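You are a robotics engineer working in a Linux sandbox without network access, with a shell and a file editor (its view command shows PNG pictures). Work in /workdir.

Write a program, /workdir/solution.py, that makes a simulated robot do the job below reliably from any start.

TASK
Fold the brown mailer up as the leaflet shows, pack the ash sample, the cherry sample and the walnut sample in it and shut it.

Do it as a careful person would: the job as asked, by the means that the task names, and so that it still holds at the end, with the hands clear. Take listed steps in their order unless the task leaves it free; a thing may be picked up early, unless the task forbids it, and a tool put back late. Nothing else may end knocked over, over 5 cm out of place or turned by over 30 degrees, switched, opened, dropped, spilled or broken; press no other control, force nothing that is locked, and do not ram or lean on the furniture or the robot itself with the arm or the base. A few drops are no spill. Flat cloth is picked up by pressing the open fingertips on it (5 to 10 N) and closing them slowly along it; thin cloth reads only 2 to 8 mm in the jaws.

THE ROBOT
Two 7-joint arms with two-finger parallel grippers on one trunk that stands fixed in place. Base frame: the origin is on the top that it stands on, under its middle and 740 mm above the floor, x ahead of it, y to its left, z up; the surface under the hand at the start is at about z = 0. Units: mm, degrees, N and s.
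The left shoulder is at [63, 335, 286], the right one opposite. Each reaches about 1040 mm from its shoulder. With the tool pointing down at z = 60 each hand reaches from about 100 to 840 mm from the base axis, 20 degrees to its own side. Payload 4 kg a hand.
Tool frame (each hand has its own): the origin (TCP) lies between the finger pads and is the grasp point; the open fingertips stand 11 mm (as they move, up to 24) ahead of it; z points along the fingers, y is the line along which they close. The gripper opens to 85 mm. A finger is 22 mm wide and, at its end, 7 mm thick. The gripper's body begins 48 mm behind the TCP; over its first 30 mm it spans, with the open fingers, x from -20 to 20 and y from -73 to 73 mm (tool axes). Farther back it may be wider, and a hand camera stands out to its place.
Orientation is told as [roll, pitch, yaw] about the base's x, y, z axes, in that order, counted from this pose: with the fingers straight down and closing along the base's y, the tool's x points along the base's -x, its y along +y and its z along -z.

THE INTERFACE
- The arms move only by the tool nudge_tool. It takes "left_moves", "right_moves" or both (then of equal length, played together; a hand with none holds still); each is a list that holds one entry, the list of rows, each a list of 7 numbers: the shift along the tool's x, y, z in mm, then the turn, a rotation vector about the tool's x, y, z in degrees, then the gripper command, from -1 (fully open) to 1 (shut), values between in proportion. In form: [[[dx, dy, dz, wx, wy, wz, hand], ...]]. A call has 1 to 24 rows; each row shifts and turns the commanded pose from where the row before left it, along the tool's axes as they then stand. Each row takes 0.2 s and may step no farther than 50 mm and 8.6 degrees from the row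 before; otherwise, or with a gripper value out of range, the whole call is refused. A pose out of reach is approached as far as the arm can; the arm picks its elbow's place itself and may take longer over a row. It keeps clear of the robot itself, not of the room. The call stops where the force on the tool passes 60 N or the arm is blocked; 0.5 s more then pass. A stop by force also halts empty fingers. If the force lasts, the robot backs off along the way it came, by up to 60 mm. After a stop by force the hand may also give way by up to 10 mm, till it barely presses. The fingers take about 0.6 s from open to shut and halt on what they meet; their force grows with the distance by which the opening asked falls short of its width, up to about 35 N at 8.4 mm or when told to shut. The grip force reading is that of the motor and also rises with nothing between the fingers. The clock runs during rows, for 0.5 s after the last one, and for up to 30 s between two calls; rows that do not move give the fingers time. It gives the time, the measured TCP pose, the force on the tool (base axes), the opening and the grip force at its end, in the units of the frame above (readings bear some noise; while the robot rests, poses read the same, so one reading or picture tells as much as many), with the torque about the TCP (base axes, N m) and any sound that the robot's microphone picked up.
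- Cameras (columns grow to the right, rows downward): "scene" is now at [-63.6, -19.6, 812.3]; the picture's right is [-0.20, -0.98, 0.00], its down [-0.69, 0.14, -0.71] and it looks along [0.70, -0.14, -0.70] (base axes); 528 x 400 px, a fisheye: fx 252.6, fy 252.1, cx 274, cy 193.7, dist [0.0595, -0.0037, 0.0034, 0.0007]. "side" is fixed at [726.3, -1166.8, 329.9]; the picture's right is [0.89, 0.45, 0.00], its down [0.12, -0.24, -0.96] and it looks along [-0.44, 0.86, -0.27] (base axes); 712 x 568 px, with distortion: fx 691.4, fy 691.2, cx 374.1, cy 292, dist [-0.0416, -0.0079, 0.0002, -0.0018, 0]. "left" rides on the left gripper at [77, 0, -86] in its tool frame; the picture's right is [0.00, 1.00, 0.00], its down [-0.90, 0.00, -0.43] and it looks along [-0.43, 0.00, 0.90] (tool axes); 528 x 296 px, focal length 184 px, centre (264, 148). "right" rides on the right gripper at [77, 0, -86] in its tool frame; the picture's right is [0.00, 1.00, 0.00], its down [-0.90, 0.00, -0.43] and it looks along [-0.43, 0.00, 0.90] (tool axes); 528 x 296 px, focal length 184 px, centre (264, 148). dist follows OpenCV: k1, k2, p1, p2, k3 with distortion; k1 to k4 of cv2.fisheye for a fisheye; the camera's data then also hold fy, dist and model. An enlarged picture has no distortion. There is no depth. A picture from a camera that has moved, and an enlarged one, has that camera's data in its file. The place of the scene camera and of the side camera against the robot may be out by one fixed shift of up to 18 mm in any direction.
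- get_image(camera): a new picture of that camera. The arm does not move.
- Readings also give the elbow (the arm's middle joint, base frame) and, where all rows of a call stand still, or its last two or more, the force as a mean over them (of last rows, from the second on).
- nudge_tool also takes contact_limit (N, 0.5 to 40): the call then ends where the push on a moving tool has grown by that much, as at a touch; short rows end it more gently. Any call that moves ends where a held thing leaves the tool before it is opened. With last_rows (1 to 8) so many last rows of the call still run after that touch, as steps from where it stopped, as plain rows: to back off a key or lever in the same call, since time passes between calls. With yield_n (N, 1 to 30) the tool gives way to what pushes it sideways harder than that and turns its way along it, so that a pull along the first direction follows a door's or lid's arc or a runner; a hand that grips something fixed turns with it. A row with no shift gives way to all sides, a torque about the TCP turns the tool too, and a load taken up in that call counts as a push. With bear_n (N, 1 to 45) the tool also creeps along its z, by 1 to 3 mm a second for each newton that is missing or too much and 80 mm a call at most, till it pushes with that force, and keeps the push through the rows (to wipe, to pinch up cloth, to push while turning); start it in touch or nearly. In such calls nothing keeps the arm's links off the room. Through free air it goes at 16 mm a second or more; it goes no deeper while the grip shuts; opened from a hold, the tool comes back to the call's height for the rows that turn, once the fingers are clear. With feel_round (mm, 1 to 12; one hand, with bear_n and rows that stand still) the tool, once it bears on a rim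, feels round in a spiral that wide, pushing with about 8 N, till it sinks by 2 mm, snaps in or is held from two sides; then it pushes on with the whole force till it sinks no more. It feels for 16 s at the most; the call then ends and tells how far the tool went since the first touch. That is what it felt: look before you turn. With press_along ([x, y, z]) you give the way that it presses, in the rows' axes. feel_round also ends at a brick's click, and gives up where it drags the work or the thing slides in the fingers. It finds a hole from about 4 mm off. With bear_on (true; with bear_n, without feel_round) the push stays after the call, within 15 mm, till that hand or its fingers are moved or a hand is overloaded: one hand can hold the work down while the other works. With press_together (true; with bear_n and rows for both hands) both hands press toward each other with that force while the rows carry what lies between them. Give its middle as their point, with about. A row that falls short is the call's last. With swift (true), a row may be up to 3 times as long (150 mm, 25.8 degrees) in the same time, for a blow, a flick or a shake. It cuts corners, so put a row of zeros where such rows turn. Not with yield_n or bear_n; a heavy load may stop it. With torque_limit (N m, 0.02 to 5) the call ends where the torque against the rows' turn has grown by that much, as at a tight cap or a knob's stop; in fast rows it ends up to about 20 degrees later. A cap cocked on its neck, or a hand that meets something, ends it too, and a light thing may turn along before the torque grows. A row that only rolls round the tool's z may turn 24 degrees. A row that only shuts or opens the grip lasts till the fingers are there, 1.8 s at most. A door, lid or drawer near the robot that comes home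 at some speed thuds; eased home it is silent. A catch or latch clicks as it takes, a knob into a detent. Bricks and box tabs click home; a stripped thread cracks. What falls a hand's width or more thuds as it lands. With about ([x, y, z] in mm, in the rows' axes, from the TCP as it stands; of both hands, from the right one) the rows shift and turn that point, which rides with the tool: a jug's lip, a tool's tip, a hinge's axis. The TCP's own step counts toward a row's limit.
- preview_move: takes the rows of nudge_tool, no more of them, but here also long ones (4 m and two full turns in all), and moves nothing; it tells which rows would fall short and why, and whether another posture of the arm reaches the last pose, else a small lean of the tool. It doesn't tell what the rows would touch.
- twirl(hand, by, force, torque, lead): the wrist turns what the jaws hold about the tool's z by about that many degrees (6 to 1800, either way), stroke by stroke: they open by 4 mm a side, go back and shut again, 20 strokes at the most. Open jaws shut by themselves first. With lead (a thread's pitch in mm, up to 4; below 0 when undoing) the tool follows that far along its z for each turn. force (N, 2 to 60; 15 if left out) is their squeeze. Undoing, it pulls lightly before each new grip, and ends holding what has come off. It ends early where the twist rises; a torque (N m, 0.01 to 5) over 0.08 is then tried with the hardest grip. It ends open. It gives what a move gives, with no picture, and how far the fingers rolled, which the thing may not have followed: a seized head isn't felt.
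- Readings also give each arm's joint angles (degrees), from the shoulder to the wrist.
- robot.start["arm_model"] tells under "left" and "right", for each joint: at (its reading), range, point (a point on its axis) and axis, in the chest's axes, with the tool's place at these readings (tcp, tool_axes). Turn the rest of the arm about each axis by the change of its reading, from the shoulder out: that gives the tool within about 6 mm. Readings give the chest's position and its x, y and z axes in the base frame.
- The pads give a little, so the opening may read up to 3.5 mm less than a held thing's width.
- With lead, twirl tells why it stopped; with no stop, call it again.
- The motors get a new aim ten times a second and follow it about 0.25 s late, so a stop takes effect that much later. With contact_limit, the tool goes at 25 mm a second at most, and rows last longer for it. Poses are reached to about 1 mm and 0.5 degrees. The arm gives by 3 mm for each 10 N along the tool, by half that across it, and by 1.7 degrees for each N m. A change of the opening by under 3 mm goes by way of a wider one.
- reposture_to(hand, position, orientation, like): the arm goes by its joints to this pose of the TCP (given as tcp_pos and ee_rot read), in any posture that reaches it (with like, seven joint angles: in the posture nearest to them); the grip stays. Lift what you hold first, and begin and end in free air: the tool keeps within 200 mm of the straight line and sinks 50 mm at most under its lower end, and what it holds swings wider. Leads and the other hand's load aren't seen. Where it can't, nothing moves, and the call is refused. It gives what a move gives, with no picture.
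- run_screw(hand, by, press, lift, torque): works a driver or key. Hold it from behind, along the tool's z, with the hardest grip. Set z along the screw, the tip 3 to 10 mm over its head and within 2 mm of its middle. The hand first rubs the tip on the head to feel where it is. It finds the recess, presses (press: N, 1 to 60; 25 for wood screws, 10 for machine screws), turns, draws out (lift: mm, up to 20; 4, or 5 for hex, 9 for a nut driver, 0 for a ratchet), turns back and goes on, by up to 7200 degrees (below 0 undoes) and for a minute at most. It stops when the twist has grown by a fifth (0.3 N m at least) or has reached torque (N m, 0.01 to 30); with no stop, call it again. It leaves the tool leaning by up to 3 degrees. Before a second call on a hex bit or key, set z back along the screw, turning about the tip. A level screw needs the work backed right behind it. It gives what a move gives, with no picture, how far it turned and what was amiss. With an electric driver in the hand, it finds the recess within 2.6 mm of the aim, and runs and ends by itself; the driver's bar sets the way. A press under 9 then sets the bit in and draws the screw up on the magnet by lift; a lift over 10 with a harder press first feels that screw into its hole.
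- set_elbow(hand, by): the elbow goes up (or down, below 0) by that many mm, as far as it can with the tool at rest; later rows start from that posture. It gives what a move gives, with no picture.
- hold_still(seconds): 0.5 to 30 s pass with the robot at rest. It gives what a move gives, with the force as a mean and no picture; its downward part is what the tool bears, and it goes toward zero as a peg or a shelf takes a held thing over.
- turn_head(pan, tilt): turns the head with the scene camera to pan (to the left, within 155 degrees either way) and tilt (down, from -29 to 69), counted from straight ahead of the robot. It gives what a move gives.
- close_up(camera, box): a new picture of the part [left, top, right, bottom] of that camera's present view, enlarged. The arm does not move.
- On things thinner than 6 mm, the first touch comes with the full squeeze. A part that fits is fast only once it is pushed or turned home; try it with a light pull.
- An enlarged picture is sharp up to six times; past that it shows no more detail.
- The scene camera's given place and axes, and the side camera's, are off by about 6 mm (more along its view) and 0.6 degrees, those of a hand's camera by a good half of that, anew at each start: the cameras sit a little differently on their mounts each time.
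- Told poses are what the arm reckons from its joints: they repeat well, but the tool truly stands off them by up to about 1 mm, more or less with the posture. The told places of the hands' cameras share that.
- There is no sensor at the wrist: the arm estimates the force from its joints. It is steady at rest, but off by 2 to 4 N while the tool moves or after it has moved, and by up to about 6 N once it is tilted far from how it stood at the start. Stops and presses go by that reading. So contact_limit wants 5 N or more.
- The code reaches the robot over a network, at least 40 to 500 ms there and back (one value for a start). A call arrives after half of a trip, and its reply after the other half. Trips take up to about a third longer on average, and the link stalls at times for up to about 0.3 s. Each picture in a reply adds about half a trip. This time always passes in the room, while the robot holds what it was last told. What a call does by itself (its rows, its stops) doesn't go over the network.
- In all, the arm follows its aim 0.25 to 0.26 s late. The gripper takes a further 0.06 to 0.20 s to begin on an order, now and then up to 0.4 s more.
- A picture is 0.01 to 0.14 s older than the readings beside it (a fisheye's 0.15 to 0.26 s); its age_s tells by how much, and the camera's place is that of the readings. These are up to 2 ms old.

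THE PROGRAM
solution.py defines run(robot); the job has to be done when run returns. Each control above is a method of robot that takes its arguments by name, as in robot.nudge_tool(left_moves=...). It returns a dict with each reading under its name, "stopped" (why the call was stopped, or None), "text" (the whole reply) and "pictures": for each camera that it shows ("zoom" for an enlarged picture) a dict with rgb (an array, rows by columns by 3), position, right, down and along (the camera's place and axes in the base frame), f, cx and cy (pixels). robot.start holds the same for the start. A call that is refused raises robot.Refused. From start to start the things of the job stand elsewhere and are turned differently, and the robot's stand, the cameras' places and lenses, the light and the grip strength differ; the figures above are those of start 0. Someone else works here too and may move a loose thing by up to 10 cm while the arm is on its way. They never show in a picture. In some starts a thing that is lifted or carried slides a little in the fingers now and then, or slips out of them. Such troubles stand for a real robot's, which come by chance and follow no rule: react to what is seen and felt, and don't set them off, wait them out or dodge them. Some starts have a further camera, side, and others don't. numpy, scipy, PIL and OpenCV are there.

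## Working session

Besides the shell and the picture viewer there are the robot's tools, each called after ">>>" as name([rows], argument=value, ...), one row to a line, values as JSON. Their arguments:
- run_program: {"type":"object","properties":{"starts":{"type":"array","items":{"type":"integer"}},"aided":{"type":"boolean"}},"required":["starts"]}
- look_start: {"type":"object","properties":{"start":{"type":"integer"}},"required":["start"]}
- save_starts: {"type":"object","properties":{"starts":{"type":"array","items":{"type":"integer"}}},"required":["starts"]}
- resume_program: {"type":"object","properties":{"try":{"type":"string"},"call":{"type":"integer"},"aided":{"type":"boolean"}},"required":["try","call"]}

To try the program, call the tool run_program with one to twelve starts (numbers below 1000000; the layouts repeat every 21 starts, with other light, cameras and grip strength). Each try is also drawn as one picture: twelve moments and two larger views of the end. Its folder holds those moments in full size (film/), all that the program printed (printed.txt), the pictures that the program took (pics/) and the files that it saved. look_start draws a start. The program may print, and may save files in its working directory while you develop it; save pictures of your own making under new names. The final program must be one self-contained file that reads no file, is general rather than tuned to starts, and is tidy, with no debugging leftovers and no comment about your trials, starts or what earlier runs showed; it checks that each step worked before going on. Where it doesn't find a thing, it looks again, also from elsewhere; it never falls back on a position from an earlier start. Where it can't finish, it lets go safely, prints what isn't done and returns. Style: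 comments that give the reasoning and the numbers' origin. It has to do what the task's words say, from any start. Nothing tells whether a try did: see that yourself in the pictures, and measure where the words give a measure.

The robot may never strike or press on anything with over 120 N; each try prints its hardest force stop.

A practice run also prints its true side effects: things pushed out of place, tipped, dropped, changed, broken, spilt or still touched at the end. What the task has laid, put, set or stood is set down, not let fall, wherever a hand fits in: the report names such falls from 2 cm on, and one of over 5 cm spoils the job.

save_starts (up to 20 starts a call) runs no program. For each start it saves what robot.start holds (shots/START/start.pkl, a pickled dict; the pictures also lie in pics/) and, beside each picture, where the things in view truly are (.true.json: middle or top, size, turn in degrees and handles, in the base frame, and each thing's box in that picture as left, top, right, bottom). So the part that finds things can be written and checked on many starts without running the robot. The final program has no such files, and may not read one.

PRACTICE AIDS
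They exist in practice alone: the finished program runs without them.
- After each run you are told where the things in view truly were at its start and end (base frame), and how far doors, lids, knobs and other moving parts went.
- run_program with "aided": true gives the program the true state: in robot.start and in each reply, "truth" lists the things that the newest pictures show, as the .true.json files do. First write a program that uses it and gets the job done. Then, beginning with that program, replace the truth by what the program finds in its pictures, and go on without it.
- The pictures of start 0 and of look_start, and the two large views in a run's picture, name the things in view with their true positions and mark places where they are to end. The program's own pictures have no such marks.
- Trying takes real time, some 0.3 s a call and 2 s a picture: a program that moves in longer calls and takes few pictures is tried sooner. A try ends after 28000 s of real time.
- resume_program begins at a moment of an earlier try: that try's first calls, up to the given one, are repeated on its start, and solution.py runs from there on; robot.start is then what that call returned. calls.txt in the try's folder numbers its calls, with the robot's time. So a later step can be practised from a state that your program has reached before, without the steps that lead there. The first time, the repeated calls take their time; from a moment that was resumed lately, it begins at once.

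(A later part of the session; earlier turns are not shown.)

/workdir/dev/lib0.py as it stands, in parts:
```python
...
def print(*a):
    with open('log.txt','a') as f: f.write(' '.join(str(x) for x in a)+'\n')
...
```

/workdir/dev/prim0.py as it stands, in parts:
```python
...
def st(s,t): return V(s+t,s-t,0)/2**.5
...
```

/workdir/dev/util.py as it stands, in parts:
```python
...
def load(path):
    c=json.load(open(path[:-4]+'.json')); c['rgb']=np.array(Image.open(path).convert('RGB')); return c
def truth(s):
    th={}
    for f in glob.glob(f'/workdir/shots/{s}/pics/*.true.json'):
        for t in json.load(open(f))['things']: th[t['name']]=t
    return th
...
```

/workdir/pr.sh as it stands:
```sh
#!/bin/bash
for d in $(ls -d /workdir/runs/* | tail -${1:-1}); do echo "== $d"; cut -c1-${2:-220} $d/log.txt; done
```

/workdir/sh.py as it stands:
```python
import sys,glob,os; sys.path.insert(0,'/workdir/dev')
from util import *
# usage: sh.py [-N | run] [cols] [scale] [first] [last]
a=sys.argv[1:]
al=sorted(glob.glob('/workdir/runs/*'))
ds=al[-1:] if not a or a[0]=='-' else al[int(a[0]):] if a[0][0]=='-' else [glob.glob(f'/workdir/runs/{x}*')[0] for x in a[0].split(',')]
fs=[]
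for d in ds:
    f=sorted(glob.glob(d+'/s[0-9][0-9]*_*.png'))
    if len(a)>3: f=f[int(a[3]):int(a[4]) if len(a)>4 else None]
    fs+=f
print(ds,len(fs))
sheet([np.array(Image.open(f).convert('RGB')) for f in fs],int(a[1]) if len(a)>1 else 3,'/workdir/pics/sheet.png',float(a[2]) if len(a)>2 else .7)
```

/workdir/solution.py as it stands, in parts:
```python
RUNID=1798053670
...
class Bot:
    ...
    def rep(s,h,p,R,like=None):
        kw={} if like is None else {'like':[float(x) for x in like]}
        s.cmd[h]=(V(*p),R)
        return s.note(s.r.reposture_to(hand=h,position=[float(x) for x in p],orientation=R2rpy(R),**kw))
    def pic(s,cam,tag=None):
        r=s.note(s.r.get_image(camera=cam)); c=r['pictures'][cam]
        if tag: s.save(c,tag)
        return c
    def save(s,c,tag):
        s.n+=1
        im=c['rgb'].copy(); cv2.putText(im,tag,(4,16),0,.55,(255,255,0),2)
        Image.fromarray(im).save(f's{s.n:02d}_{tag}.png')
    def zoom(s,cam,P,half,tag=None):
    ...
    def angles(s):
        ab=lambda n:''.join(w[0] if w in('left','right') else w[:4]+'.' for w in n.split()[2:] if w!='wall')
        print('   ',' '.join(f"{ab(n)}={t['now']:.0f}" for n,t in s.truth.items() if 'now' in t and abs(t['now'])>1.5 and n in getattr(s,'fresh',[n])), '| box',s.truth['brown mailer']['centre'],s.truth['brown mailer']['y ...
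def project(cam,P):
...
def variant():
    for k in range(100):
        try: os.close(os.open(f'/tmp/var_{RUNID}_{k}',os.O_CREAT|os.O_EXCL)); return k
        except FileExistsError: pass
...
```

View /workdir/start0/pics/000_scene.png

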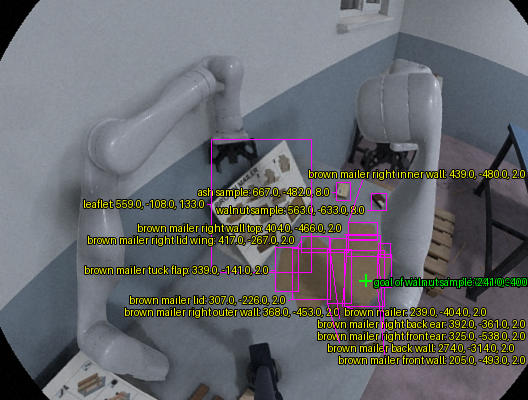

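View /workdir/start0/pics/000_side.png

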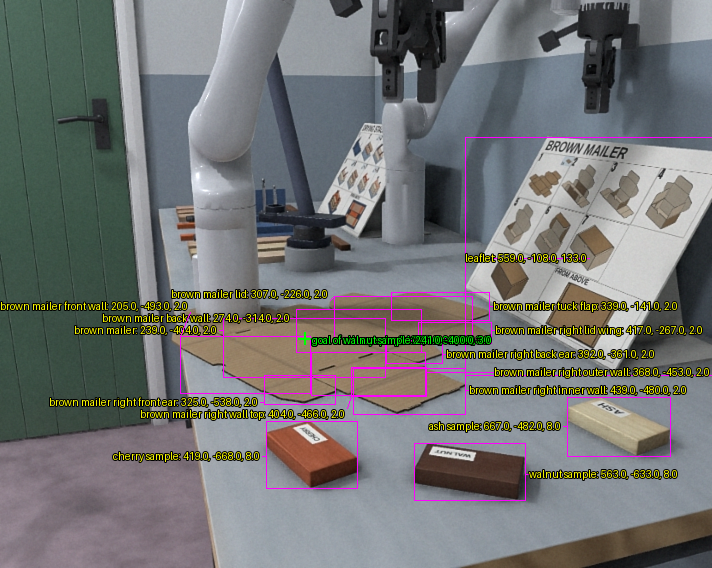

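```bash
cd /workdir && python3 - <<'E'
import sys; sys.path.insert(0,'dev')
from util import *
t=truth(17)
for k in list(t)[:4]: print(json.dumps(t[k])[:700])
print(list(t))
for s in range(20):
    t=truth(s); st=lambda c:(round((c[0]+c[1])/2**.5),round((c[0]-c[1])/2**.5))
    d=pickle.load(open(f'shots/{s}/start.pkl','rb'))
    print(s,st(t['brown mailer']['centre']),t['brown mailer']['yaw'],[ (st(t[n+' sample']['centre']),round(t[n+' sample']['yaw'])) for n in('ash','cherry','walnut') if n+' sample' in t],st(t['leaflet']['centre']), np.round(d['left_tcp_pos']),np.round(d['right_tcp_pos']))
E
ls runs/008*; cat runs/008*/calls.txt | head -30 | cut -c1-200
```

```text
{"name": "brown mailer", "centre": [282.0, -366.0, 2.0], "size": [206.0, 123.0, 3.0], "yaw": -170.0, "tilt": 0, "foot_top_z": [0.0, 3.0], "box": [0, 0, 132, 117]}
{"name": "ash sample", "centre": [453.0, -730.0, 8.0], "size": [90.0, 48.0, 16.0], "yaw": 83.0, "tilt": 0, "foot_top_z": [0.0, 16.0]}
{"name": "brown mailer inside", "top": [282.0, -370.0, 3.0], "size": [162.0, 96.0], "yaw": -170.0}
{"name": "cherry sample", "centre": [518.0, -658.0, 8.0], "size": [90.0, 48.0, 16.0], "yaw": 145.0, "tilt": 0, "foot_top_z": [0.0, 16.0]}
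['brown mailer', 'ash sample', 'brown mailer inside', 'cherry sample', 'walnut sample', 'leaflet', 'brown mailer left lid wing', 'brown mailer left front ear', 'brown mailer lid', 'brown mailer left back ear', 'brown mailer tuck flap', 'brown mailer back wall', 'brown mailer front wall', 'brown mailer left outer wall', 'brown mailer right lid wing', 'brown mailer left wall top']
0 (-117, 455) -21.0 [((131, 812), 148), ((-176, 769), 150), ((-49, 846), -171)] (319, 472) [543. -11. 318.] [ 415. -441.  333.]
1 (-125, 538) -57.0 [((-207, 885), 53), ((-70, 791), -65), ((156, 795), -139)] (338, 485) [372. -55. 335.] [ 410. -632.  237.]
2 (-8, 280) -111.0 [((-129, 663), 95), ((-141, 528), 91), ((83, 684), 22)] (341, 359) [453. -82. 255.] [ 403. -528.  322.]
3 (-22, 469) 12.0 [((-144, 713), 107), ((-45, 852), 70), ((105, 776), 19)] (344, 432) [543. -20. 287.] [ 452. -601.  257.]
4 (-23, 468) 89.0 [((-136, 833), -119), ((86, 885), 4), ((104, 699), 159)] (328, 494) [375. -38. 330.] [ 431. -455.  277.]
5 (-120, 473) -84.0 [((-158, 861), 179), ((-133, 748), -47), ((125, 810), 96)] (336, 486) [369. -73. 342.] [ 406. -555.  326.]
6 (-74, 482) -80.0 [((-194, 788), 10), ((-54, 782), -83), ((69, 829), 85)] (336, 497) [372. -50. 273.] [ 456. -598.  286.]
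7 (-139, 496) -17.0 [((-127, 801), -103), ((8, 820), 127), ((136, 832), -4)] (328, 513) [540. -64. 287.] [ 470. -556.  271.]
8 (-118, 494) -46.0 [((-197, 839), 140), ((-52, 810), 72), ((76, 747), 31)] (315, 499) [451. -88. 268.] [ 466. -515.  286.]
9 (-115, 451) -55.0 [((-51, 735), -66), ((-72, 885), -133), ((66, 765), 49)] (341, 451) [543.  -1. 319.] [ 469. -588.  260.]
10 (-64, 501) 30.0 [((-165, 742), 80), ((59, 793), 71), ((-54, 743), 112)] (333, 486) [540. -62. 315.] [ 415. -470.  273.]
11 (-82, 474) -52.0 [((112, 854), -151), ((104, 723), 93), ((-171, 778), -97)] (339, 549) [543. -23. 279.] [ 477. -581.  265.]
12 (-114, 490) -40.0 [((-156, 830), -18), ((-29, 791), 66), ((95, 690), 25)] (333, 424) [452. -82. 330.] [ 448. -481.  267.]
13 (-193, 487) -43.0 [((158, 774), 161), ((37, 676), 78), ((-141, 813), -133)] (325, 478) [541. -55. 282.] [ 425. -486.  286.]
14 (-103, 455) -53.0 [((-90, 776), 75), ((-18, 678), -130), ((-128, 900), -121)] (320, 483) [374. -46. 337.] [ 458. -571.  325.]
15 (-14, 443) 60.0 [((-149, 688), 131), ((-9, 664), -87), ((136, 748), 79)] (339, 356) [543. -20. 325.] [ 430. -618.  301.]
16 (-80, 476) -73.0 [((-37, 754), -16), ((111, 875), -124), ((72, 767), 156)] (334, 414) [452. -87. 266.] [ 482. -523.  267.]
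17 (-59, 458) -170.0 [((-196, 837), 83), ((-99, 832), 145), ((97, 841), -173)] (320, 431) [374. -40. 255.] [ 401. -538.  322.]
18 (-123, 464) -35.0 [((-204, 735), 126), ((-18, 799), 98), ((96, 782), 121)] (325, 482) [542. -45. 303.] [ 447. -606.  307.]
19 (-134, 482) -28.0 [((-171, 887), 8), ((-123, 776), -149), ((123, 703), -108)] (337, 528) [451. -90. 254.] [ 434. -453.  326.]
calls.txt
film
film.png
log.txt
pics
printed.txt
s01_dragged.png
s02_lifted.png
s03_held90.png
s04_free90.png
s05_held105.png
s06_free105.png
s07_held120.png
s08_free120.png
s09_20s.png
solution.py
1 5.9 s reposture_to
2 9.5 s reposture_to
3 12.2 s nudge_tool
4 13.6 s nudge_tool
5 14.9 s nudge_tool
6 17.7 s nudge_tool
7 18.6 s nudge_tool
8 18.7 s close_up
9 22.3 s nudge_tool
10 24.4 s nudge_tool
11 25.2 s nudge_tool
12 26.6 s nudge_tool
13 27.7 s nudge_tool
14 29.0 s nudge_tool
15 29.9 s nudge_tool
16 31.7 s nudge_tool
17 34.0 s nudge_tool
18 34.8 s nudge_tool
19 35.0 s close_up
20 39.2 s nudge_tool
21 39.3 s close_up
22 40.8 s nudge_tool
23 40.9 s close_up
24 43.3 s nudge_tool
25 43.5 s close_up
26 44.9 s nudge_tool
27 45.0 s close_up
28 47.4 s nudge_tool
29 47.6 s close_up
30 49.0 s nudge_tool
```

```bash
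cd /workdir && cat > dev/a_geom.py <<'E'
import numpy as np
import cv2
from scipy.spatial.transform import Rotation

# ---------------------------------------------------------------- geometry

HANDS = ("left", "right")
UP = np.array([0., 0., 1.])
FINGERS_DOWN = np.diag([-1., 1., -1.])    # the tool's axes at [0, 0, 0]


def vec(*a):
    return np.array(a, float)


def unit(v):
    return np.asarray(v, float) / (np.linalg.norm(v) + 1e-12)


def cos(deg):
    return np.cos(np.radians(deg))


def sin(deg):
    return np.sin(np.radians(deg))


def wrap(deg):
    return (deg + 180) % 360 - 180


def heading(v):
    return np.degrees(np.arctan2(v[1], v[0]))


def toward(deg):
    return vec(cos(deg), sin(deg), 0)


def turn(axis, deg):
    return Rotation.from_rotvec(unit(axis) * np.radians(deg)).as_matrix()


def angle_between(R0, R1):
    return np.degrees(Rotation.from_matrix(R0.T @ R1).magnitude())


def tool(camera_side, lean_to=UP, lean=0):
    """Fingers down, camera toward `camera_side`; then the wrist is leant toward `lean_to`."""
    x = unit(camera_side)
    R = np.column_stack([x, np.cross(-UP, x), -UP])
    return turn(np.cross(UP, lean_to), lean) @ R if lean else R


class Frame:
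    """A place and a heading on the table."""

    def __init__(self, centre, yaw):
        self.c, self.yaw, self.M = vec(centre[0], centre[1], 0), float(wrap(yaw)), turn(UP, yaw)
        self.U, self.V = self.M.T[:2]

    def __call__(self, u, v, z=0):
        return self.c + self.M @ vec(u, v, z)

    def out(self, points):
        return self.c + np.asarray(points, float) @ self.M.T

    def local(self, points):
        return (np.asarray(points, float) - self.c) @ self.M


E
cat > dev/b_arm.py <<'E'
# ---------------------------------------------------------------- the arms

# Shoulder, link lengths and joint senses are read off robot.start["arm_model"].
SHOULDER = {"left": vec(60, 330, 286), "right": vec(60, -330, 286)}
SENSE = {"left": vec(-1, 1, 1, 1, 1, 1, 1), "right": vec(1, 1, -1, 1, -1, 1, -1)}
RANGE = np.array([[-175, 175], [-126, 126], [-175, 175], [2, 145], [-175, 175], [-117, 117], [-175, 175]])
UPPER_ARM, FOREARM, WRIST_TO_TCP = 420.8, 314.4, 309.5
TIP = 23.8    # the shut fingertips stand this far ahead of the TCP


def arm_points(hand, p, R, swivel=0):
    """Shoulder, elbow and wrist for a tool pose (swivel 0: elbow at its highest), or None."""
    S, W = SHOULDER[hand], p - WRIST_TO_TCP * R[:, 2]
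    d = np.linalg.norm(W - S)
    if not 245 < d < UPPER_ARM + FOREARM - 1:    # 245: the elbow's limit of 145 degrees
        return None
    n = (W - S) / d
    along = (UPPER_ARM ** 2 - FOREARM ** 2 + d * d) / (2 * d)
    return S, S + along * n + np.sqrt(UPPER_ARM ** 2 - along ** 2) * (turn(n, swivel) @ unit(UP - n * n[2])), W


def joints(hand, p, R, swivel=0, flip=False):
    """Joint angles for a tool pose, or None where it is out of reach."""
    points = arm_points(hand, p, R, swivel)
    if points is None:
        return None
    S, E, W = points
    q, M = [], np.eye(3)
    for link, flipped in ((E - S, False), (W - E, False), (R[:, 2], flip)):
        d = M.T @ unit(link)
        roll, bend = heading(d), np.degrees(np.arccos(np.clip(d[2], -1, 1)))
        q += [roll + 180, -bend] if flipped else [roll, bend]
        M = M @ turn(UP, q[-2]) @ turn([0, 1, 0], q[-1])
    return wrap(vec(*q, heading(-M.T @ R[:, 0])) * SENSE[hand])


def spare(q):
    """Degrees left to the nearest joint limit."""
    return -99. if q is None else float(np.minimum(q - RANGE[:, 0], RANGE[:, 1] - q).min())


class Trouble(Exception):
    """A step did not come out as it should."""


class Rig:
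    """Moves the hands through poses given in the base frame, and checks that they got there."""

    def __init__(self, robot):
        self.robot, self.now = robot, robot.start
        self.aim = {h: self.pose(h) for h in HANDS}    # rows count from the commanded pose
        self.opening = {h: float(np.clip(self.width(h), 0, 85)) for h in HANDS}

    def pose(self, hand):
        R = Rotation.from_euler("xyz", self.now[hand + "_ee_rot"], degrees=True).as_matrix()
        return vec(*self.now[hand + "_tcp_pos"]), R @ FINGERS_DOWN

    def force(self, hand):
        return vec(*self.now[hand + "_wrist_force"])

    def width(self, hand):
        return self.now[hand + "_gripper_width"]

    def call(self, control, **arguments):
        reply = getattr(self.robot, control)(**arguments)
        if "left_tcp_pos" in reply:
            self.now = reply
        return reply

    def rows(self, ways, step, swing):
        """Rows for one or both hands. A way is a list of (position, axes[, opening])."""
        rows = {h: [] for h in ways}
        state = {h: (*self.aim[h], self.opening[h]) for h in ways}
        for i in range(max(map(len, ways.values()))):
            goals, count = {}, 1
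            for h, way in ways.items():
                p, R, *w = way[min(i, len(way) - 1)]
                goals[h] = (p, R, w[0] if w else state[h][2])
                count = max(count, np.linalg.norm(p - state[h][0]) / step, angle_between(state[h][1], R) / swing)
            count = int(np.ceil(count - 1e-6))
            for h, (p, R, w) in goals.items():
                p0, axes, w0 = state[h]
                spin = Rotation.from_matrix(axes.T @ R).as_rotvec() / count
                for k in range(1, count + 1):
                    grip = np.clip(1 - (w0 + (w - w0) * k / count) / 42.5, -1, 1)
                    rows[h].append([float(x) for x in (*axes.T @ (p - p0) / count, *np.degrees(spin), grip)])
                    axes = axes @ Rotation.from_rotvec(spin).as_matrix()
                state[h] = (p, R, w)
        return rows, state

    def move(self, ways, step=40, swing=8, rest=0, **options):
        """Plays the ways together. Returns True where a contact_limit ended the move."""
        rows, goal = self.rows(ways, step, swing)
        for h in rows:
            rows[h] += [[0.] * 6 + rows[h][-1][6:]] * rest
        for first in range(0, len(next(iter(rows.values()))), 24):
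            reply = self.call("nudge_tool", **{h + "_moves": [r[first:first + 24]] for h, r in rows.items()}, **options)
            short = "out of reach" in reply["text"]
            if reply["stopped"] or short:
                for h in ways:
                    p = self.pose(h)[0]
                    if "as far along" in (reply["stopped"] or "") and len(ways[h]) == 1:
                        line = unit(goal[h][0] - self.aim[h][0])    # the aim stays on the rows' line
                        self.aim[h] = (self.aim[h][0] + line * ((p - self.aim[h][0]) @ line), goal[h][1])
                    else:
                        self.aim[h] = self.pose(h)
                    self.opening[h] = goal[h][2]
                if "contact_limit" in options and not short:
                    return True
                raise Trouble("the %s hand stopped short: %s" % (" and ".join(ways), reply["stopped"] or "out of reach"))
        for h in ways:
            self.aim[h], self.opening[h] = goal[h][:2], goal[h][2]
        return False

    def to(self, hand, p, R=None, opening=None, **options):
        R = self.aim[hand][1] if R is None else R
        return self.move({hand: [(p, R, self.opening[hand] if opening is None else opening)]}, **options)

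    def by(self, hand, shift, **options):
        return self.to(hand, self.aim[hand][0] + shift, **options)

    def grip(self, hand, opening):
        self.to(hand, self.aim[hand][0], opening=opening)

    def posture(self, hand, p, R, swivel=0):
        """Goes by the joints, into the posture with the elbow up and the most room to the limits."""
        like = max((joints(hand, p, R, swivel, flip) for flip in (False, True)), key=spare)
        if like is None:
            raise Trouble("a pose of the %s hand is out of reach" % hand)
        self.call("reposture_to", hand=hand, position=p.tolist(), like=like.tolist(),
                  orientation=Rotation.from_matrix(R @ FINGERS_DOWN).as_euler("xyz", degrees=True).tolist())
        there = self.pose(hand)
        if np.linalg.norm(there[0] - p) > 5 or angle_between(there[1], R) > 3:
            self.aim[hand] = there
            raise Trouble("the %s arm did not reach its posture" % hand)
        self.aim[hand] = (p, R)


E
cat > dev/z_dev.py <<'E'
import os, traceback, builtins
from PIL import Image
def variant():
    for k in range(100):
        try: os.close(os.open(f'/tmp/var_{RUNID}_{k}',os.O_CREAT|os.O_EXCL)); return k
        except FileExistsError: pass
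def print(*a):
    with open('log.txt','a') as f: f.write(' '.join(str(x) for x in a)+'\n')
def st(s,t): return vec(s+t,s-t,0)/2**.5
def dproject(cam,P):
    d=np.asarray(P,float)-np.array(cam['position'])
    x=d@np.array(cam['right']); y=d@np.array(cam['down']); z=d@np.array(cam['along'])
    a,b=x/z,y/z
    if cam.get('model')=='fisheye':
        r=np.hypot(x,y)+1e-9; th=np.arctan2(r,z); k=cam['dist']
        td=th*(1+k[0]*th**2+k[1]*th**4+k[2]*th**6+k[3]*th**8)
        a,b=x/r*td,y/r*td
    return cam['cx']+cam['f']*a,cam['cy']+cam.get('fy',cam['f'])*b
class Dev(Rig):
    def __init__(s,robot):
        s.truth={}; s.n=0; s.cams={}; s.B=None; s.ncall=0
        super().__init__(robot); s.note(robot.start)
    def note(s,r):
        if r.get('truth'): s.fresh=[t['name'] for t in r['truth']]
        for t in (r.get('truth') or []): s.truth[t['name']]=t
    def call(s,control,**a):
        r=super().call(control,**a); s.note(r); s.ncall+=1
        for l in r['text'].split('\n'):
            if any(w in l.lower() for w in('click','thud','sound','crack','hear')): print('   SOUND',l[:150])
        return r
    def say(s,tag,hands=HANDS,q=False):
        f=lambda v:' '.join(f'{x:.1f}' for x in v)
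        B=s.B or Frame((0,0),0)
        print(tag,f"#{s.ncall} t{s.now['clock']:.0f}",' | '.join(f"{h[0]} {f(B.local(s.pose(h)[0]))} F {f(s.force(h)@B.M)} w{s.width(h):.0f}"+(f" q{np.round(s.now[h+'_joint angles']).astype(int).tolist()}" if q else '') for h in hands))
    def save(s,c,tag):
        s.n+=1
        im=c['rgb'].copy(); cv2.putText(im,tag,(4,16),0,.55,(255,255,0),2)
        Image.fromarray(im).save(f's{s.n:02d}_{tag}.png')
    def pic(s,cam,tag=None):
        c=s.call('get_image',camera=cam)['pictures'][cam]
        if tag: s.save(c,tag)
        return c
    def look(s,tag,at=(0,0,60),half=260,cam='side'):
        if cam not in s.cams: s.cams[cam]=s.robot.start.get('pictures',{}).get(cam) or s.pic(cam)
        c=s.cams[cam]; P=s.B(*at)
        u,v=dproject(c,P); k=c['f']*half/np.linalg.norm(P-c['position'])
        H,W=c['rgb'].shape[:2]
        box=[int(max(0,u-k)),int(max(0,v-k*H/W)),int(min(W,u+k)),int(min(H,v+k*H/W))]
        z=s.call('close_up',camera=cam,box=box)['pictures']['zoom']
        s.save(z,tag); s.angles(tag)
    def angles(s,tag=''):
        if 'brown mailer' not in s.truth: return
        ab=lambda n:''.join(w[0].upper() if w in('left','right') else w[:3] for w in n.split()[2:] if w not in('wall','flap'))
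        m=s.truth['brown mailer']; d=s.B.local(vec(*m['centre']))
        print('  >',tag,' '.join(f"{ab(n)}={t['now']:.0f}"+('' if n in s.fresh else '?') for n,t in s.truth.items() if 'now' in t and abs(t['now'])>1.5),f"| box {d[0]:.0f} {d[1]:.0f} {d[2]:.0f} yaw {wrap(m['yaw']-s.B.yaw):.0f} tilt {m['tilt']}")
    def truebox(s):
        t=s.truth['brown mailer']; s.B=Frame(t['centre'],t['yaw']); return s.B
def run(robot):
    try: main(Dev(robot))
    except Exception: print(traceback.format_exc()[-900:])
E
cat > dev/p1.py <<'E'
def corner(R,d):
    a=R.T@d
    return R@(vec(11*np.sign(a[0]),0,TIP) if abs(a[0])>abs(a[1]) else vec(0,7*np.sign(a[1]),TIP))
def tipat(P,R):
    low=min((R@vec(x,y,TIP))[2] for x in(-11,11) for y in(-7,7))
    c=R@vec(0,0,TIP); return P-vec(c[0],c[1],low)
def press(b,h,P,R,n=30):
    p=tipat(P,R)
    b.move({h:[(p+30*UP,R,0),(p+5*UP,R)]}); b.to(h,p-4*UP,contact_limit=6)
    b.call('nudge_tool',**{h+'_moves':[[[0,0,0,0,0,0,1]]*4]},bear_n=n,bear_on=True,press_along=(R.T@-UP).tolist())
def unpress(b,h,up=25):
    b.aim[h]=b.pose(h); b.by(h,up*UP); b.aim[h]=b.pose(h)
def drag2(b,B0,B1,uv,R):
    at=lambda B,z:{h:[(tipat(B(*uv[h],z),R[h]),R[h],0)] for h in uv}
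    b.move(at(B0,20)); b.move(at(B0,-1.5),step=8); b.say('pressed')
    dy=wrap(B1.yaw-B0.yaw); way={h:[] for h in uv}
    for k in np.linspace(0,1,9)[1:]:
        for h,w in at(Frame(B0.c+(B1.c-B0.c)*k,B0.yaw+dy*k),-1.5).items(): way[h]+=w
    b.move(way,step=15); b.say('dragged')
    b.move(at(B1,30))
def lift(b,h,H,out,L,R,upto=40,pre=8,n=8):
    c=corner(R,-out); at=lambda r,z:H*vec(1,1,0)+out*r+z*UP-c
    b.to(h,at(L+8,8),R); b.to(h,at(L+8,-3),contact_limit=6)
    z0=(b.pose(h)[0]+c)[2]; b.say(f'table {z0:.1f}',[h])
    b.to(h,at(L+8,z0+.3)); b.to(h,at(L-pre,z0),step=3); b.say('edge',[h])
    b.move({h:[(at((L-pre)*cos(a),z0+(L-pre*a/upto)*sin(a)),R) for a in np.linspace(0,upto,n+1)[1:]]}); b.say('lifted',[h])
    return at
E
cat > dev/e4.py <<'E'
def main(b):
    B0=b.truebox(); B1=Frame(st(45,455),140); U,W=B1.U,B1.V
    RL=tool(toward(50),toward(110),20); RR=tool(toward(-20))
    b.to('left',vec(400,-40,330),opening=0)
    b.posture('right',B0(-213,0,200),RR); b.say('r',q=True)
    b.posture('left',vec(350,-100,300),RL); b.say('l',q=True)
    b.move({'left':[(B0(0,-95,150),RL,0)],'right':[(B0(-213,0,100),RR,0)]})
    drag2(b,B0,B1,{'left':(0,-95),'right':(-213,0)},{'left':RL,'right':RR})
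    b.B=B1; b.look('dragged'); B=b.truebox(); U,W=B.U,B.V
    RL=tool(-W,U,35); RR=tool(-W)
    b.move({'left':[(B(90,0,60),RL)],'right':[(B(-60,-140,80),RR)]}); b.say('ready',q=True)
    press(b,'left',B(65,0,3),RL); b.say('hold',q=True)
    at=lift(b,'right',B(-60,-61.5),-W,68.5,RR); b.look('lifted')
    b.to('right',at(72,34)); b.look('free40')
    b.move({'right':[(at(r,z),RR) for r,z in((75,12),(58,14),(50,24),(42,33),(30,42),(15,47),(1.5,48))]},step=8); b.say('90'); b.look('held90')
    b.to('right',at(50,48)); b.look('free90')
    for a in(105,115):
        b.to('right',at(1.5+48/np.tan(np.radians(a)),48),step=10); b.say(f'{a}'); b.look(f'held{a}')
        b.to('right',at(40,48)); b.look(f'free{a}')
    b.call('hold_still',seconds=20); b.look('20s')
E
cat > mk.sh <<'E'
#!/bin/bash
# usage: mk.sh name ... (dev files, without .py) ; a_geom b_arm z_dev are always included
cd /workdir; (echo "RUNID=$(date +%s)"; cat dev/a_geom.py dev/b_arm.py; for f in "$@"; do cat dev/$f.py; done; cat dev/z_dev.py) > solution.py; python3 -m py_compile solution.py
E
./mk.sh p1 e4 && python3 - <<'E'
import sys; sys.path.insert(0,'/workdir')
from solution import *
import builtins
builtins.print(joints('left',vec(543.2,-11,318.3),FINGERS_DOWN).round(), joints('right',vec(415.4,-441,332.7),FINGERS_DOWN).round())
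builtins.print(joints('left',vec(350,-100,300),tool(toward(50),toward(110),20)).round())
E
```

```text
[ 35.  41.  -0.  44.   0.  95. 145.] [ -17.    9.    0.   92.   -0.   79. -163.]
[ 52.  16.  -0.  92.  -7.  53. -99.]
```

>>> run_program(starts=[17], aided=true)

```text
start 17: the program ran to its end; ended at 35 s after 10 calls; force stops 0; side effects: none; picture: runs/009_start17/film.png
truly, at the start (base frame, mm): brown mailer middle [282.0, -366.0, 2.0], turned -170.0 degrees; ash sample middle [453.0, -730.0, 8.0], turned 83.0 degrees; brown mailer inside top [282.0, -370.0, 3.0], turned -170.0 degrees; cherry sample middle [518.0, -658.0, 8.0], turned 145.0 degrees; walnut sample middle [663.0, -526.0, 8.0], turned -173.0 degrees; leaflet middle [531.0, -78.0, 133.0], turned -41.0 degrees; brown mailer left lid wing middle [432.0, -532.0, 2.0], turned to 0.0 degrees (shut 90.0, open 0.0); brown mailer left front ear middle [390.0, -249.0, 2.0], turned to -0.0 degrees (shut 90.0, open 0.0); brown mailer lid middle [316.0, -553.0, 2.0], turned to 0.0 degrees (shut 90.0, open 0.0); brown mailer left back ear middle [424.0, -436.0, 2.0], turned to 0.0 degrees (shut 90.0, open 0.0); brown mailer tuck flap middle [333.0, -642.0, 2.0], turned to -0.0 degrees (shut 90.0, open 0.0); brown mailer back wall middle [299.0, -460.0, 2.0], turned to -0.0 degrees (shut 90.0, open 0.0); brown mailer front wall middle [264.0, -272.0, 2.0], turned to 0.0 degrees (shut 90.0, open 0.0); brown mailer left outer wall middle [417.0, -341.0, 2.0], turned to 0.0 degrees (shut 90.0, open 0.0); brown mailer right lid wing middle [200.0, -575.0, 2.0], turned to 0.0 degrees (shut 90.0, open 0.0); brown mailer left wall top middle [455.0, -334.0, 2.0], turned to 0.0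 degrees (shut 90.0, open 0.0)
truly, at the end (base frame, mm): brown mailer middle [310.0, -362.0, 2.0], turned 175.0 degrees; ash sample middle [453.0, -730.0, 8.0], turned 83.0 degrees; brown mailer inside top [310.0, -366.0, 3.0], turned 175.0 degrees; cherry sample middle [518.0, -658.0, 8.0], turned 145.0 degrees; walnut sample middle [663.0, -526.0, 8.0], turned -173.0 degrees; brown mailer left front ear middle [445.0, -279.0, 2.0], turned to 0.2 degrees (shut 90.0, open 0.0); brown mailer front wall middle [318.0, -267.0, 2.0], turned to 0.0 degrees (shut 90.0, open 0.0); brown mailer left outer wall middle [447.0, -374.0, 2.0], turned to 0.0 degrees (shut 90.0, open 0.0); brown mailer right front ear middle [191.0, -256.0, 2.0], turned to 0.0 degrees (shut 90.0, open 0.0); brown mailer right outer wall middle [172.0, -350.0, 2.0], turned to -0.0 degrees (shut 90.0, open 0.0); brown mailer left wall top middle [485.0, -377.0, 2.0], turned to -0.2 degrees (shut 90.0, open 0.0); brown mailer left inner wall middle [522.0, -381.0, 2.0], turned to 0.2 degrees (shut 90.0, open 0.0); brown mailer back wall middle [301.0, -458.0, 2.0], turned to 0.0 degrees (shut 90.0, open 0.0); brown mailer right wall top middle [135.0, -347.0, 2.0], turned to 0.0 degrees (shut 90.0, open 0.0); brown mailer right back ear middle [175.0, -445.0, 2.0], turned to 0.0 degrees (shut 90.0, open 0.0); brown mailer left back ear middle [429.0, -468.0, 2.0], turned to 0.1 degrees (shut 90.0, open 0.0)
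truly, parts that move: brown mailer left lid wing turns from 90 (shut) to 0 (open) degrees: 0 at the start, 0 to 0.1 on the way, 0.1 at the end; brown mailer left front ear turns from 90 (shut) to 0 (open) degrees: -0 at the start, -0 to 0.2 on the way, 0.2 at the end; brown mailer lid turns from 90 (shut) to 0 (open) degrees: 0 at the start, 0 to 0 on the way, 0 at the end; brown mailer left back ear turns from 90 (shut) to 0 (open) degrees: 0 at the start, 0 to 0.1 on the way, 0.1 at the end; brown mailer tuck flap turns from 90 (shut) to 0 (open) degrees: -0 at the start, -0 to -0 on the way, -0 at the end; brown mailer back wall turns from 90 (shut) to 0 (open) degrees: -0 at the start, -0 to -0 on the way, 0 at the end; brown mailer front wall turns from 90 (shut) to 0 (open) degrees: 0 at the start, 0 to 0 on the way, 0 at the end; brown mailer left outer wall turns from 90 (shut) to 0 (open) degrees: 0 at the start, 0 to 0 on the way, 0 at the end
```

```bash
cd /workdir && ./pr.sh 1 && python3 sh.py - 4 .55
```

```text
== /workdir/runs/009_start17
r #2 t8 l -172.3 -301.1 329.7 F 0.1 0.8 -0.4 w0 q[39, 27, -14, 68, 6, 86, 128] | r -213.2 -0.4 200.4 F -0.8 1.3 0.2 w85 q[0, 23, 0, 99, 0, 58, -20]
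l #3 t21 l -113.4 -250.1 299.7 F 0.2 1.2 0.3 w0 q[53, 16, 1, 92, -8, 52, -98] | r -213.2 -0.3 200.4 F -1.8 0.6 -0.1 w85 q[0, 23, 0, 99, 0, 58, -20]
pressed #6 t25 l 1.3 -102.8 27.7 F 0.0 0.1 5.1 w0 | r -212.9 -0.3 25.7 F 3.5 -1.0 9.0 w0
dragged #7 t30 l -154.3 -131.3 25.8 F -0.6 -0.1 0.1 w0 | r -223.2 99.4 26.0 F -2.2 -2.7 8.4 w0
  > dragged  | box -13 83 2 yaw 35 tilt 0
Traceback (most recent call last):
  File "solution.py", line 316, in run
    try: main(Dev(robot))
         ~~~~^^^^^^^^^^^^
  File "solution.py", line 248, in main
    b.move({'left':[(B(90,0,60),RL)],'right':[(B(-60,-140,80),RR)]}); b.say('ready',q=True)
    ~~~~~~^^^^^^^^^^^^^^^^^^^^^^^^^^^^^^^^^^^^^^^^^^^^^^^^^^^^^^^^^^
  File "solution.py", line 182, in move
    raise Trouble("the %s hand stopped short: %s" % (" and ".join(ways), reply["stopped"] or "out of reach"))
<run_path>.Trouble: the left and right hand stopped short: out of reach

['/workdir/runs/009_start17'] 1
```

View /workdir/pics/sheet.png

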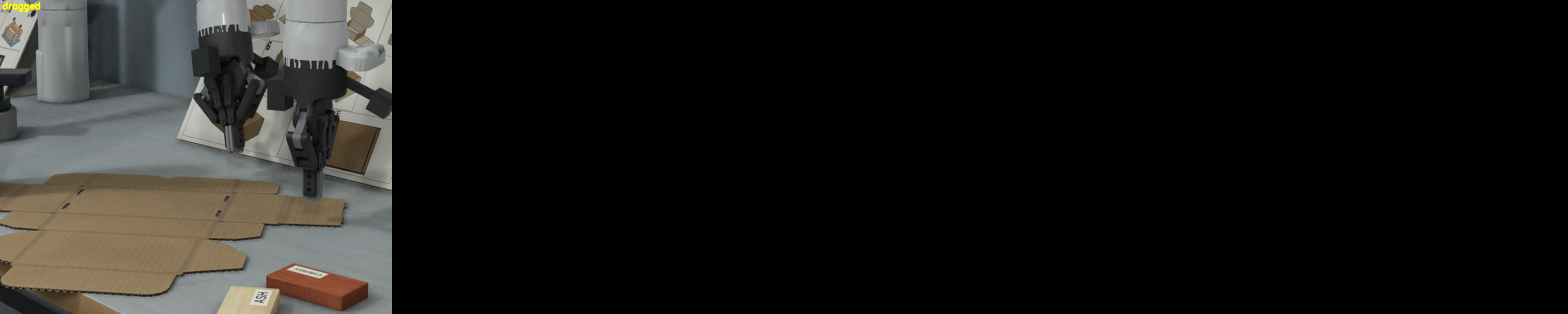

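```bash
cd /workdir && cat > dev/e5.py <<'E'
def main(b):
    B=b.truebox(); U,W=B.U,B.V
    RL=tool(toward(-100),toward(110),20); RR=tool(toward(-20))
    b.to('left',vec(400,-40,330),opening=0)
    b.posture('right',B(-213,0,200),RR)
    b.posture('left',vec(350,-100,300),RL)
    b.move({'left':[(B(0,-95,150),RL,0)]})
    press(b,'left',B(20,-95,3),RL,42); b.say('hold')
    h='right'
    for name,R,w in (('flat',tool(-U),0),('xedge',tool(-U,-U,15),0),('yedge',tool(-U,W,15),0),('open',tool(-U),85)):
        P=B(-205,0,3)
        p=tipat(P,R) if w==0 else P+11*UP
        b.to(h,p+25*UP,R,w); b.to(h,p+3*UP); f0=b.force(h)
        b.to(h,p-4*UP,step=3); b.call('hold_still',seconds=.5); b.say(name+' pressed',[h]); print('   f0',f0@B.M)
        for d in(-U,U):
            b.by(h,d*18,step=3); b.say('   slid',[h]); b.call('hold_still',seconds=2); b.say('   2s  ',[h])
        b.by(h,25*UP)
    b.look('end')
    b.to(h,B(-205,0,60),tool(-U),0)
    b.look('tip',at=(-205,0,60),half=70)
    b.to(h,B(-205,0,60),tool(W),0)
    b.look('tip',at=(-205,0,60),half=70)
    b.to(h,B(-205,0,60),tool(-U),40)
    b.look('tip',at=(-205,0,60),half=70)
E
./mk.sh p1 e5
```

```text
(no output)
```

>>> run_program(starts=[17])

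```text
start 17: the program ran to its end; ended at 0 s after 0 calls; force stops 0; side effects: none; picture: runs/010_start17/film.png
truly, at the start (base frame, mm): brown mailer middle [282.0, -366.0, 2.0], turned -170.0 degrees; ash sample middle [453.0, -730.0, 8.0], turned 83.0 degrees; brown mailer inside top [282.0, -370.0, 3.0], turned -170.0 degrees; cherry sample middle [518.0, -658.0, 8.0], turned 145.0 degrees; walnut sample middle [663.0, -526.0, 8.0], turned -173.0 degrees; leaflet middle [531.0, -78.0, 133.0], turned -41.0 degrees; brown mailer left lid wing middle [432.0, -532.0, 2.0], turned to 0.0 degrees (shut 90.0, open 0.0); brown mailer left front ear middle [390.0, -249.0, 2.0], turned to -0.0 degrees (shut 90.0, open 0.0); brown mailer lid middle [316.0, -553.0, 2.0], turned to 0.0 degrees (shut 90.0, open 0.0); brown mailer left back ear middle [424.0, -436.0, 2.0], turned to 0.0 degrees (shut 90.0, open 0.0); brown mailer tuck flap middle [333.0, -642.0, 2.0], turned to -0.0 degrees (shut 90.0, open 0.0); brown mailer back wall middle [299.0, -460.0, 2.0], turned to -0.0 degrees (shut 90.0, open 0.0); brown mailer front wall middle [264.0, -272.0, 2.0], turned to 0.0 degrees (shut 90.0, open 0.0); brown mailer left outer wall middle [417.0, -341.0, 2.0], turned to 0.0 degrees (shut 90.0, open 0.0); brown mailer right lid wing middle [200.0, -575.0, 2.0], turned to 0.0 degrees (shut 90.0, open 0.0); brown mailer left wall top middle [455.0, -334.0, 2.0], turned to 0.0 degrees (shut 90.0, open 0.0)
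truly, at the end (base frame, mm): brown mailer middle [282.0, -366.0, 2.0], turned -170.0 degrees; ash sample middle [453.0, -730.0, 8.0], turned 83.0 degrees; brown mailer inside top [282.0, -370.0, 3.0], turned -170.0 degrees; cherry sample middle [518.0, -658.0, 8.0], turned 145.0 degrees; walnut sample middle [663.0, -526.0, 8.0], turned -173.0 degrees; leaflet middle [531.0, -78.0, 133.0], turned -41.0 degrees; brown mailer left lid wing middle [432.0, -532.0, 2.0], turned to 0.0 degrees (shut 90.0, open 0.0); brown mailer left front ear middle [390.0, -249.0, 2.0], turned to -0.0 degrees (shut 90.0, open 0.0); brown mailer lid middle [316.0, -553.0, 2.0], turned to 0.0 degrees (shut 90.0, open 0.0); brown mailer left back ear middle [424.0, -436.0, 2.0], turned to 0.0 degrees (shut 90.0, open 0.0); brown mailer tuck flap middle [333.0, -642.0, 2.0], turned to -0.0 degrees (shut 90.0, open 0.0); brown mailer back wall middle [299.0, -460.0, 2.0], turned to -0.0 degrees (shut 90.0, open 0.0); brown mailer front wall middle [264.0, -272.0, 2.0], turned to 0.0 degrees (shut 90.0, open 0.0); brown mailer left outer wall middle [417.0, -341.0, 2.0], turned to 0.0 degrees (shut 90.0, open 0.0); brown mailer right lid wing middle [200.0, -575.0, 2.0], turned to 0.0 degrees (shut 90.0, open 0.0); brown mailer left wall top middle [455.0, -334.0, 2.0], turned to 0.0 degrees (shut 90.0, open 0.0)
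truly, parts that move: brown mailer left lid wing turns from 90 (shut) to 0 (open) degrees: 0 at the start, 0 to 0 on the way, 0 at the end; brown mailer left front ear turns from 90 (shut) to 0 (open) degrees: -0 at the start, -0 to -0 on the way, -0 at the end; brown mailer lid turns from 90 (shut) to 0 (open) degrees: 0 at the start, 0 to 0 on the way, 0 at the end; brown mailer left back ear turns from 90 (shut) to 0 (open) degrees: 0 at the start, 0 to 0 on the way, 0 at the end; brown mailer tuck flap turns from 90 (shut) to 0 (open) degrees: -0 at the start, -0 to -0 on the way, -0 at the end; brown mailer back wall turns from 90 (shut) to 0 (open) degrees: -0 at the start, -0 to -0 on the way, -0 at the end; brown mailer front wall turns from 90 (shut) to 0 (open) degrees: 0 at the start, 0 to 0 on the way, 0 at the end; brown mailer left outer wall turns from 90 (shut) to 0 (open) degrees: 0 at the start, 0 to 0 on the way, 0 at the end
```

```bash
cd /workdir && ./pr.sh 1 && python3 sh.py - 2 .8
```

```text
== /workdir/runs/010_start17
Traceback (most recent call last):
  File "solution.py", line 320, in run
    try: main(Dev(robot))
         ~~~~^^^^^^^^^^^^
  File "solution.py", line 239, in main
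    B=b.truebox(); U,W=B.U,B.V
  File "solution.py", line 318, in truebox
    t=s.truth['brown mailer']; s.B=Frame(t['centre'],t['yaw']); return s.B
      ~~~~~~~^^^^^^^^^^^^^^^^
KeyError: 'brown mailer'

['/workdir/runs/010_start17'] 0Traceback (most recent call last):
  File "/workdir/sh.py", line 13, in <module>
    sheet([np.array(Image.open(f).convert('RGB')) for f in fs],int(a[1]) if len(a)>1 else 3,'/workdir/pics/sheet.png',float(a[2]) if len(a)>2 else .7)
    ~~~~~^^^^^^^^^^^^^^^^^^^^^^^^^^^^^^^^^^^^^^^^^^^^^^^^^^^^^^^^^^^^^^^^^^^^^^^^^^^^^^^^^^^^^^^^^^^^^^^^^^^^^^^^^^^^^^^^^^^^^^^^^^^^^^^^^^^^^^^^^^^^^
  File "/workdir/dev/util.py", line 37, in sheet
    h=max(i.shape[0] for i in ims); w=max(i.shape[1] for i in ims)
ValueError: max() iterable argument is empty
```

>>> run_program(starts=[17], aided=true)

```text
start 17: the program ran to its end; ended at 86 s after 50 calls; force stops 0; side effects: sample box front is still touched; picture: runs/011_start17/film.png
truly, at the start (base frame, mm): brown mailer middle [282.0, -366.0, 2.0], turned -170.0 degrees; ash sample middle [453.0, -730.0, 8.0], turned 83.0 degrees; brown mailer inside top [282.0, -370.0, 3.0], turned -170.0 degrees; cherry sample middle [518.0, -658.0, 8.0], turned 145.0 degrees; walnut sample middle [663.0, -526.0, 8.0], turned -173.0 degrees; leaflet middle [531.0, -78.0, 133.0], turned -41.0 degrees; brown mailer left lid wing middle [432.0, -532.0, 2.0], turned to 0.0 degrees (shut 90.0, open 0.0); brown mailer left front ear middle [390.0, -249.0, 2.0], turned to -0.0 degrees (shut 90.0, open 0.0); brown mailer lid middle [316.0, -553.0, 2.0], turned to 0.0 degrees (shut 90.0, open 0.0); brown mailer left back ear middle [424.0, -436.0, 2.0], turned to 0.0 degrees (shut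 90.0, open 0.0); brown mailer tuck flap middle [333.0, -642.0, 2.0], turned to -0.0 degrees (shut 90.0, open 0.0); brown mailer back wall middle [299.0, -460.0, 2.0], turned to -0.0 degrees (shut 90.0, open 0.0); brown mailer front wall middle [264.0, -272.0, 2.0], turned to 0.0 degrees (shut 90.0, open 0.0); brown mailer left outer wall middle [417.0, -341.0, 2.0], turned to 0.0 degrees (shut 90.0, open 0.0); brown mailer right lid wing middle [200.0, -575.0, 2.0], turned to 0.0 degrees (shut 90.0, open 0.0); brown mailer left wall top middle [455.0, -334.0, 2.0], turned to 0.0 degrees (shut 90.0, open 0.0)
truly, at the end (base frame, mm): brown mailer middle [283.0, -368.0, 2.0], turned -169.0 degrees; ash sample middle [453.0, -730.0, 8.0], turned 83.0 degrees; brown mailer inside top [283.0, -372.0, 3.0], turned -169.0 degrees; cherry sample middle [518.0, -658.0, 8.0], turned 145.0 degrees; walnut sample middle [663.0, -526.0, 8.0], turned -173.0 degrees; brown mailer front wall middle [265.0, -274.0, 2.0], turned to 0.0 degrees (shut 90.0, open 0.0); brown mailer left inner wall middle [492.0, -329.0, 2.0], turned to 0.1 degrees (shut 90.0, open 0.0); brown mailer left wall top middle [455.0, -335.0, 2.0], turned to -0.1 degrees (shut 90.0, open 0.0); brown mailer left outer wall middle [418.0, -342.0, 2.0], turned to 0.0 degrees (shut 90.0, open 0.0); brown mailer right front ear middle [140.0, -299.0, 2.0], turned to 0.1 degrees (shut 90.0, open 0.0); brown mailer left back ear middle [426.0, -437.0, 2.0], turned to -0.0 degrees (shut 90.0, open 0.0); brown mailer left front ear middle [390.0, -251.0, 2.0], turned to 0.0 degrees (shut 90.0, open 0.0); brown mailer right outer wall middle [147.0, -394.0, 2.0], turned to 0.0 degrees (shut 90.0, open 0.0); brown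 mailer right wall top middle [110.0, -401.0, 2.0], turned to -0.0 degrees (shut 90.0, open 0.0); brown mailer back wall middle [300.0, -463.0, 2.0], turned to -0.0 degrees (shut 90.0, open 0.0); brown mailer left lid wing middle [434.0, -534.0, 2.0], turned to -0.0 degrees (shut 90.0, open 0.0)
truly, parts that move: brown mailer left lid wing turns from 90 (shut) to 0 (open) degrees: 0 at the start, 0 to 0 on the way, -0 at the end; brown mailer left front ear turns from 90 (shut) to 0 (open) degrees: -0 at the start, -0 to -0 on the way, 0 at the end; brown mailer lid turns from 90 (shut) to 0 (open) degrees: 0 at the start, 0 to 0 on the way, 0 at the end; brown mailer left back ear turns from 90 (shut) to 0 (open) degrees: 0 at the start, 0 to 0 on the way, -0 at the end; brown mailer tuck flap turns from 90 (shut) to 0 (open) degrees: -0 at the start, -0 to -0 on the way, -0 at the end; brown mailer back wall turns from 90 (shut) to 0 (open) degrees: -0 at the start, -0 to -0 on the way, -0 at the end; brown mailer front wall turns from 90 (shut) to 0 (open) degrees: 0 at the start, 0 to 0 on the way, 0 at the end; brown mailer left outer wall turns from 90 (shut) to 0 (open) degrees: 0 at the start, 0 to 0 on the way, 0 at the end
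```

```bash
cd /workdir && ./pr.sh 1 && python3 sh.py - 2 .8
```

```text
== /workdir/runs/011_start17
hold #7 t19 l 20.6 -101.3 28.0 F 2.1 -15.4 38.2 w0 | r -213.1 -0.4 200.7 F -1.6 0.3 0.0 w85
flat pressed #11 t24 r -205.2 0.1 26.2 F 0.8 -1.2 7.2 w0
   f0 [-0.77618952 -0.37085015  1.1       ]
   slid #12 t26 r -221.7 0.1 26.0 F 4.2 0.9 6.8 w0
   2s   #13 t28 r -221.8 0.1 25.9 F 4.4 1.0 6.9 w0
   slid #14 t30 r -207.4 -0.3 26.1 F -2.9 0.1 3.6 w0
   2s   #15 t33 r -207.2 -0.2 26.1 F -3.1 -0.1 4.1 w0
xedge pressed #20 t38 r -211.4 -0.2 27.7 F -0.2 -0.3 5.4 w0
   f0 [-0.55020646 -0.81686771 -0.3       ]
   slid #21 t40 r -228.4 0.5 27.8 F 2.7 -0.3 6.3 w0
   2s   #22 t42 r -228.5 0.5 27.6 F 2.3 -0.1 5.8 w0
   slid #23 t44 r -214.1 -0.2 27.6 F -3.6 -1.2 4.7 w0
   2s   #24 t47 r -213.8 -0.2 27.5 F -3.8 -1.3 4.4 w0
yedge pressed #29 t52 r -205.6 6.7 25.9 F 0.3 0.0 5.1 w0
   f0 [-0.00570813 -0.60824947  0.2       ]
   slid #30 t54 r -221.4 6.5 25.7 F 4.3 -0.4 6.3 w0
   2s   #31 t57 r -221.6 6.4 25.7 F 4.3 -0.2 6.0 w0
   slid #32 t59 r -207.9 6.8 26.0 F -2.5 -0.1 5.1 w0
   2s   #33 t61 r -207.6 6.8 26.0 F -2.5 -0.2 4.9 w0
open pressed #38 t67 r -205.3 0.2 12.8 F 1.0 -0.2 7.9 w86
   f0 [0.26642082 0.35919347 0.8       ]
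   slid #39 t68 r -222.3 0.3 12.9 F 2.8 1.1 7.7 w86
   2s   #40 t71 r -222.3 0.3 12.9 F 2.6 1.1 7.5 w86
   slid #41 t73 r -208.4 0.2 13.0 F -3.2 -0.2 5.2 w86
   2s   #42 t76 r -208.3 0.3 12.9 F -3.2 0.1 5.2 w86
  > end  | box -1 2 2 yaw 1 tilt 0
  > tip  | box -1 2 2 yaw 1 tilt 0
  > tip  | box -1 2 2 yaw 1 tilt 0
  > tip  | box -1 2 2 yaw 1 tilt 0
['/workdir/runs/011_start17'] 4
```

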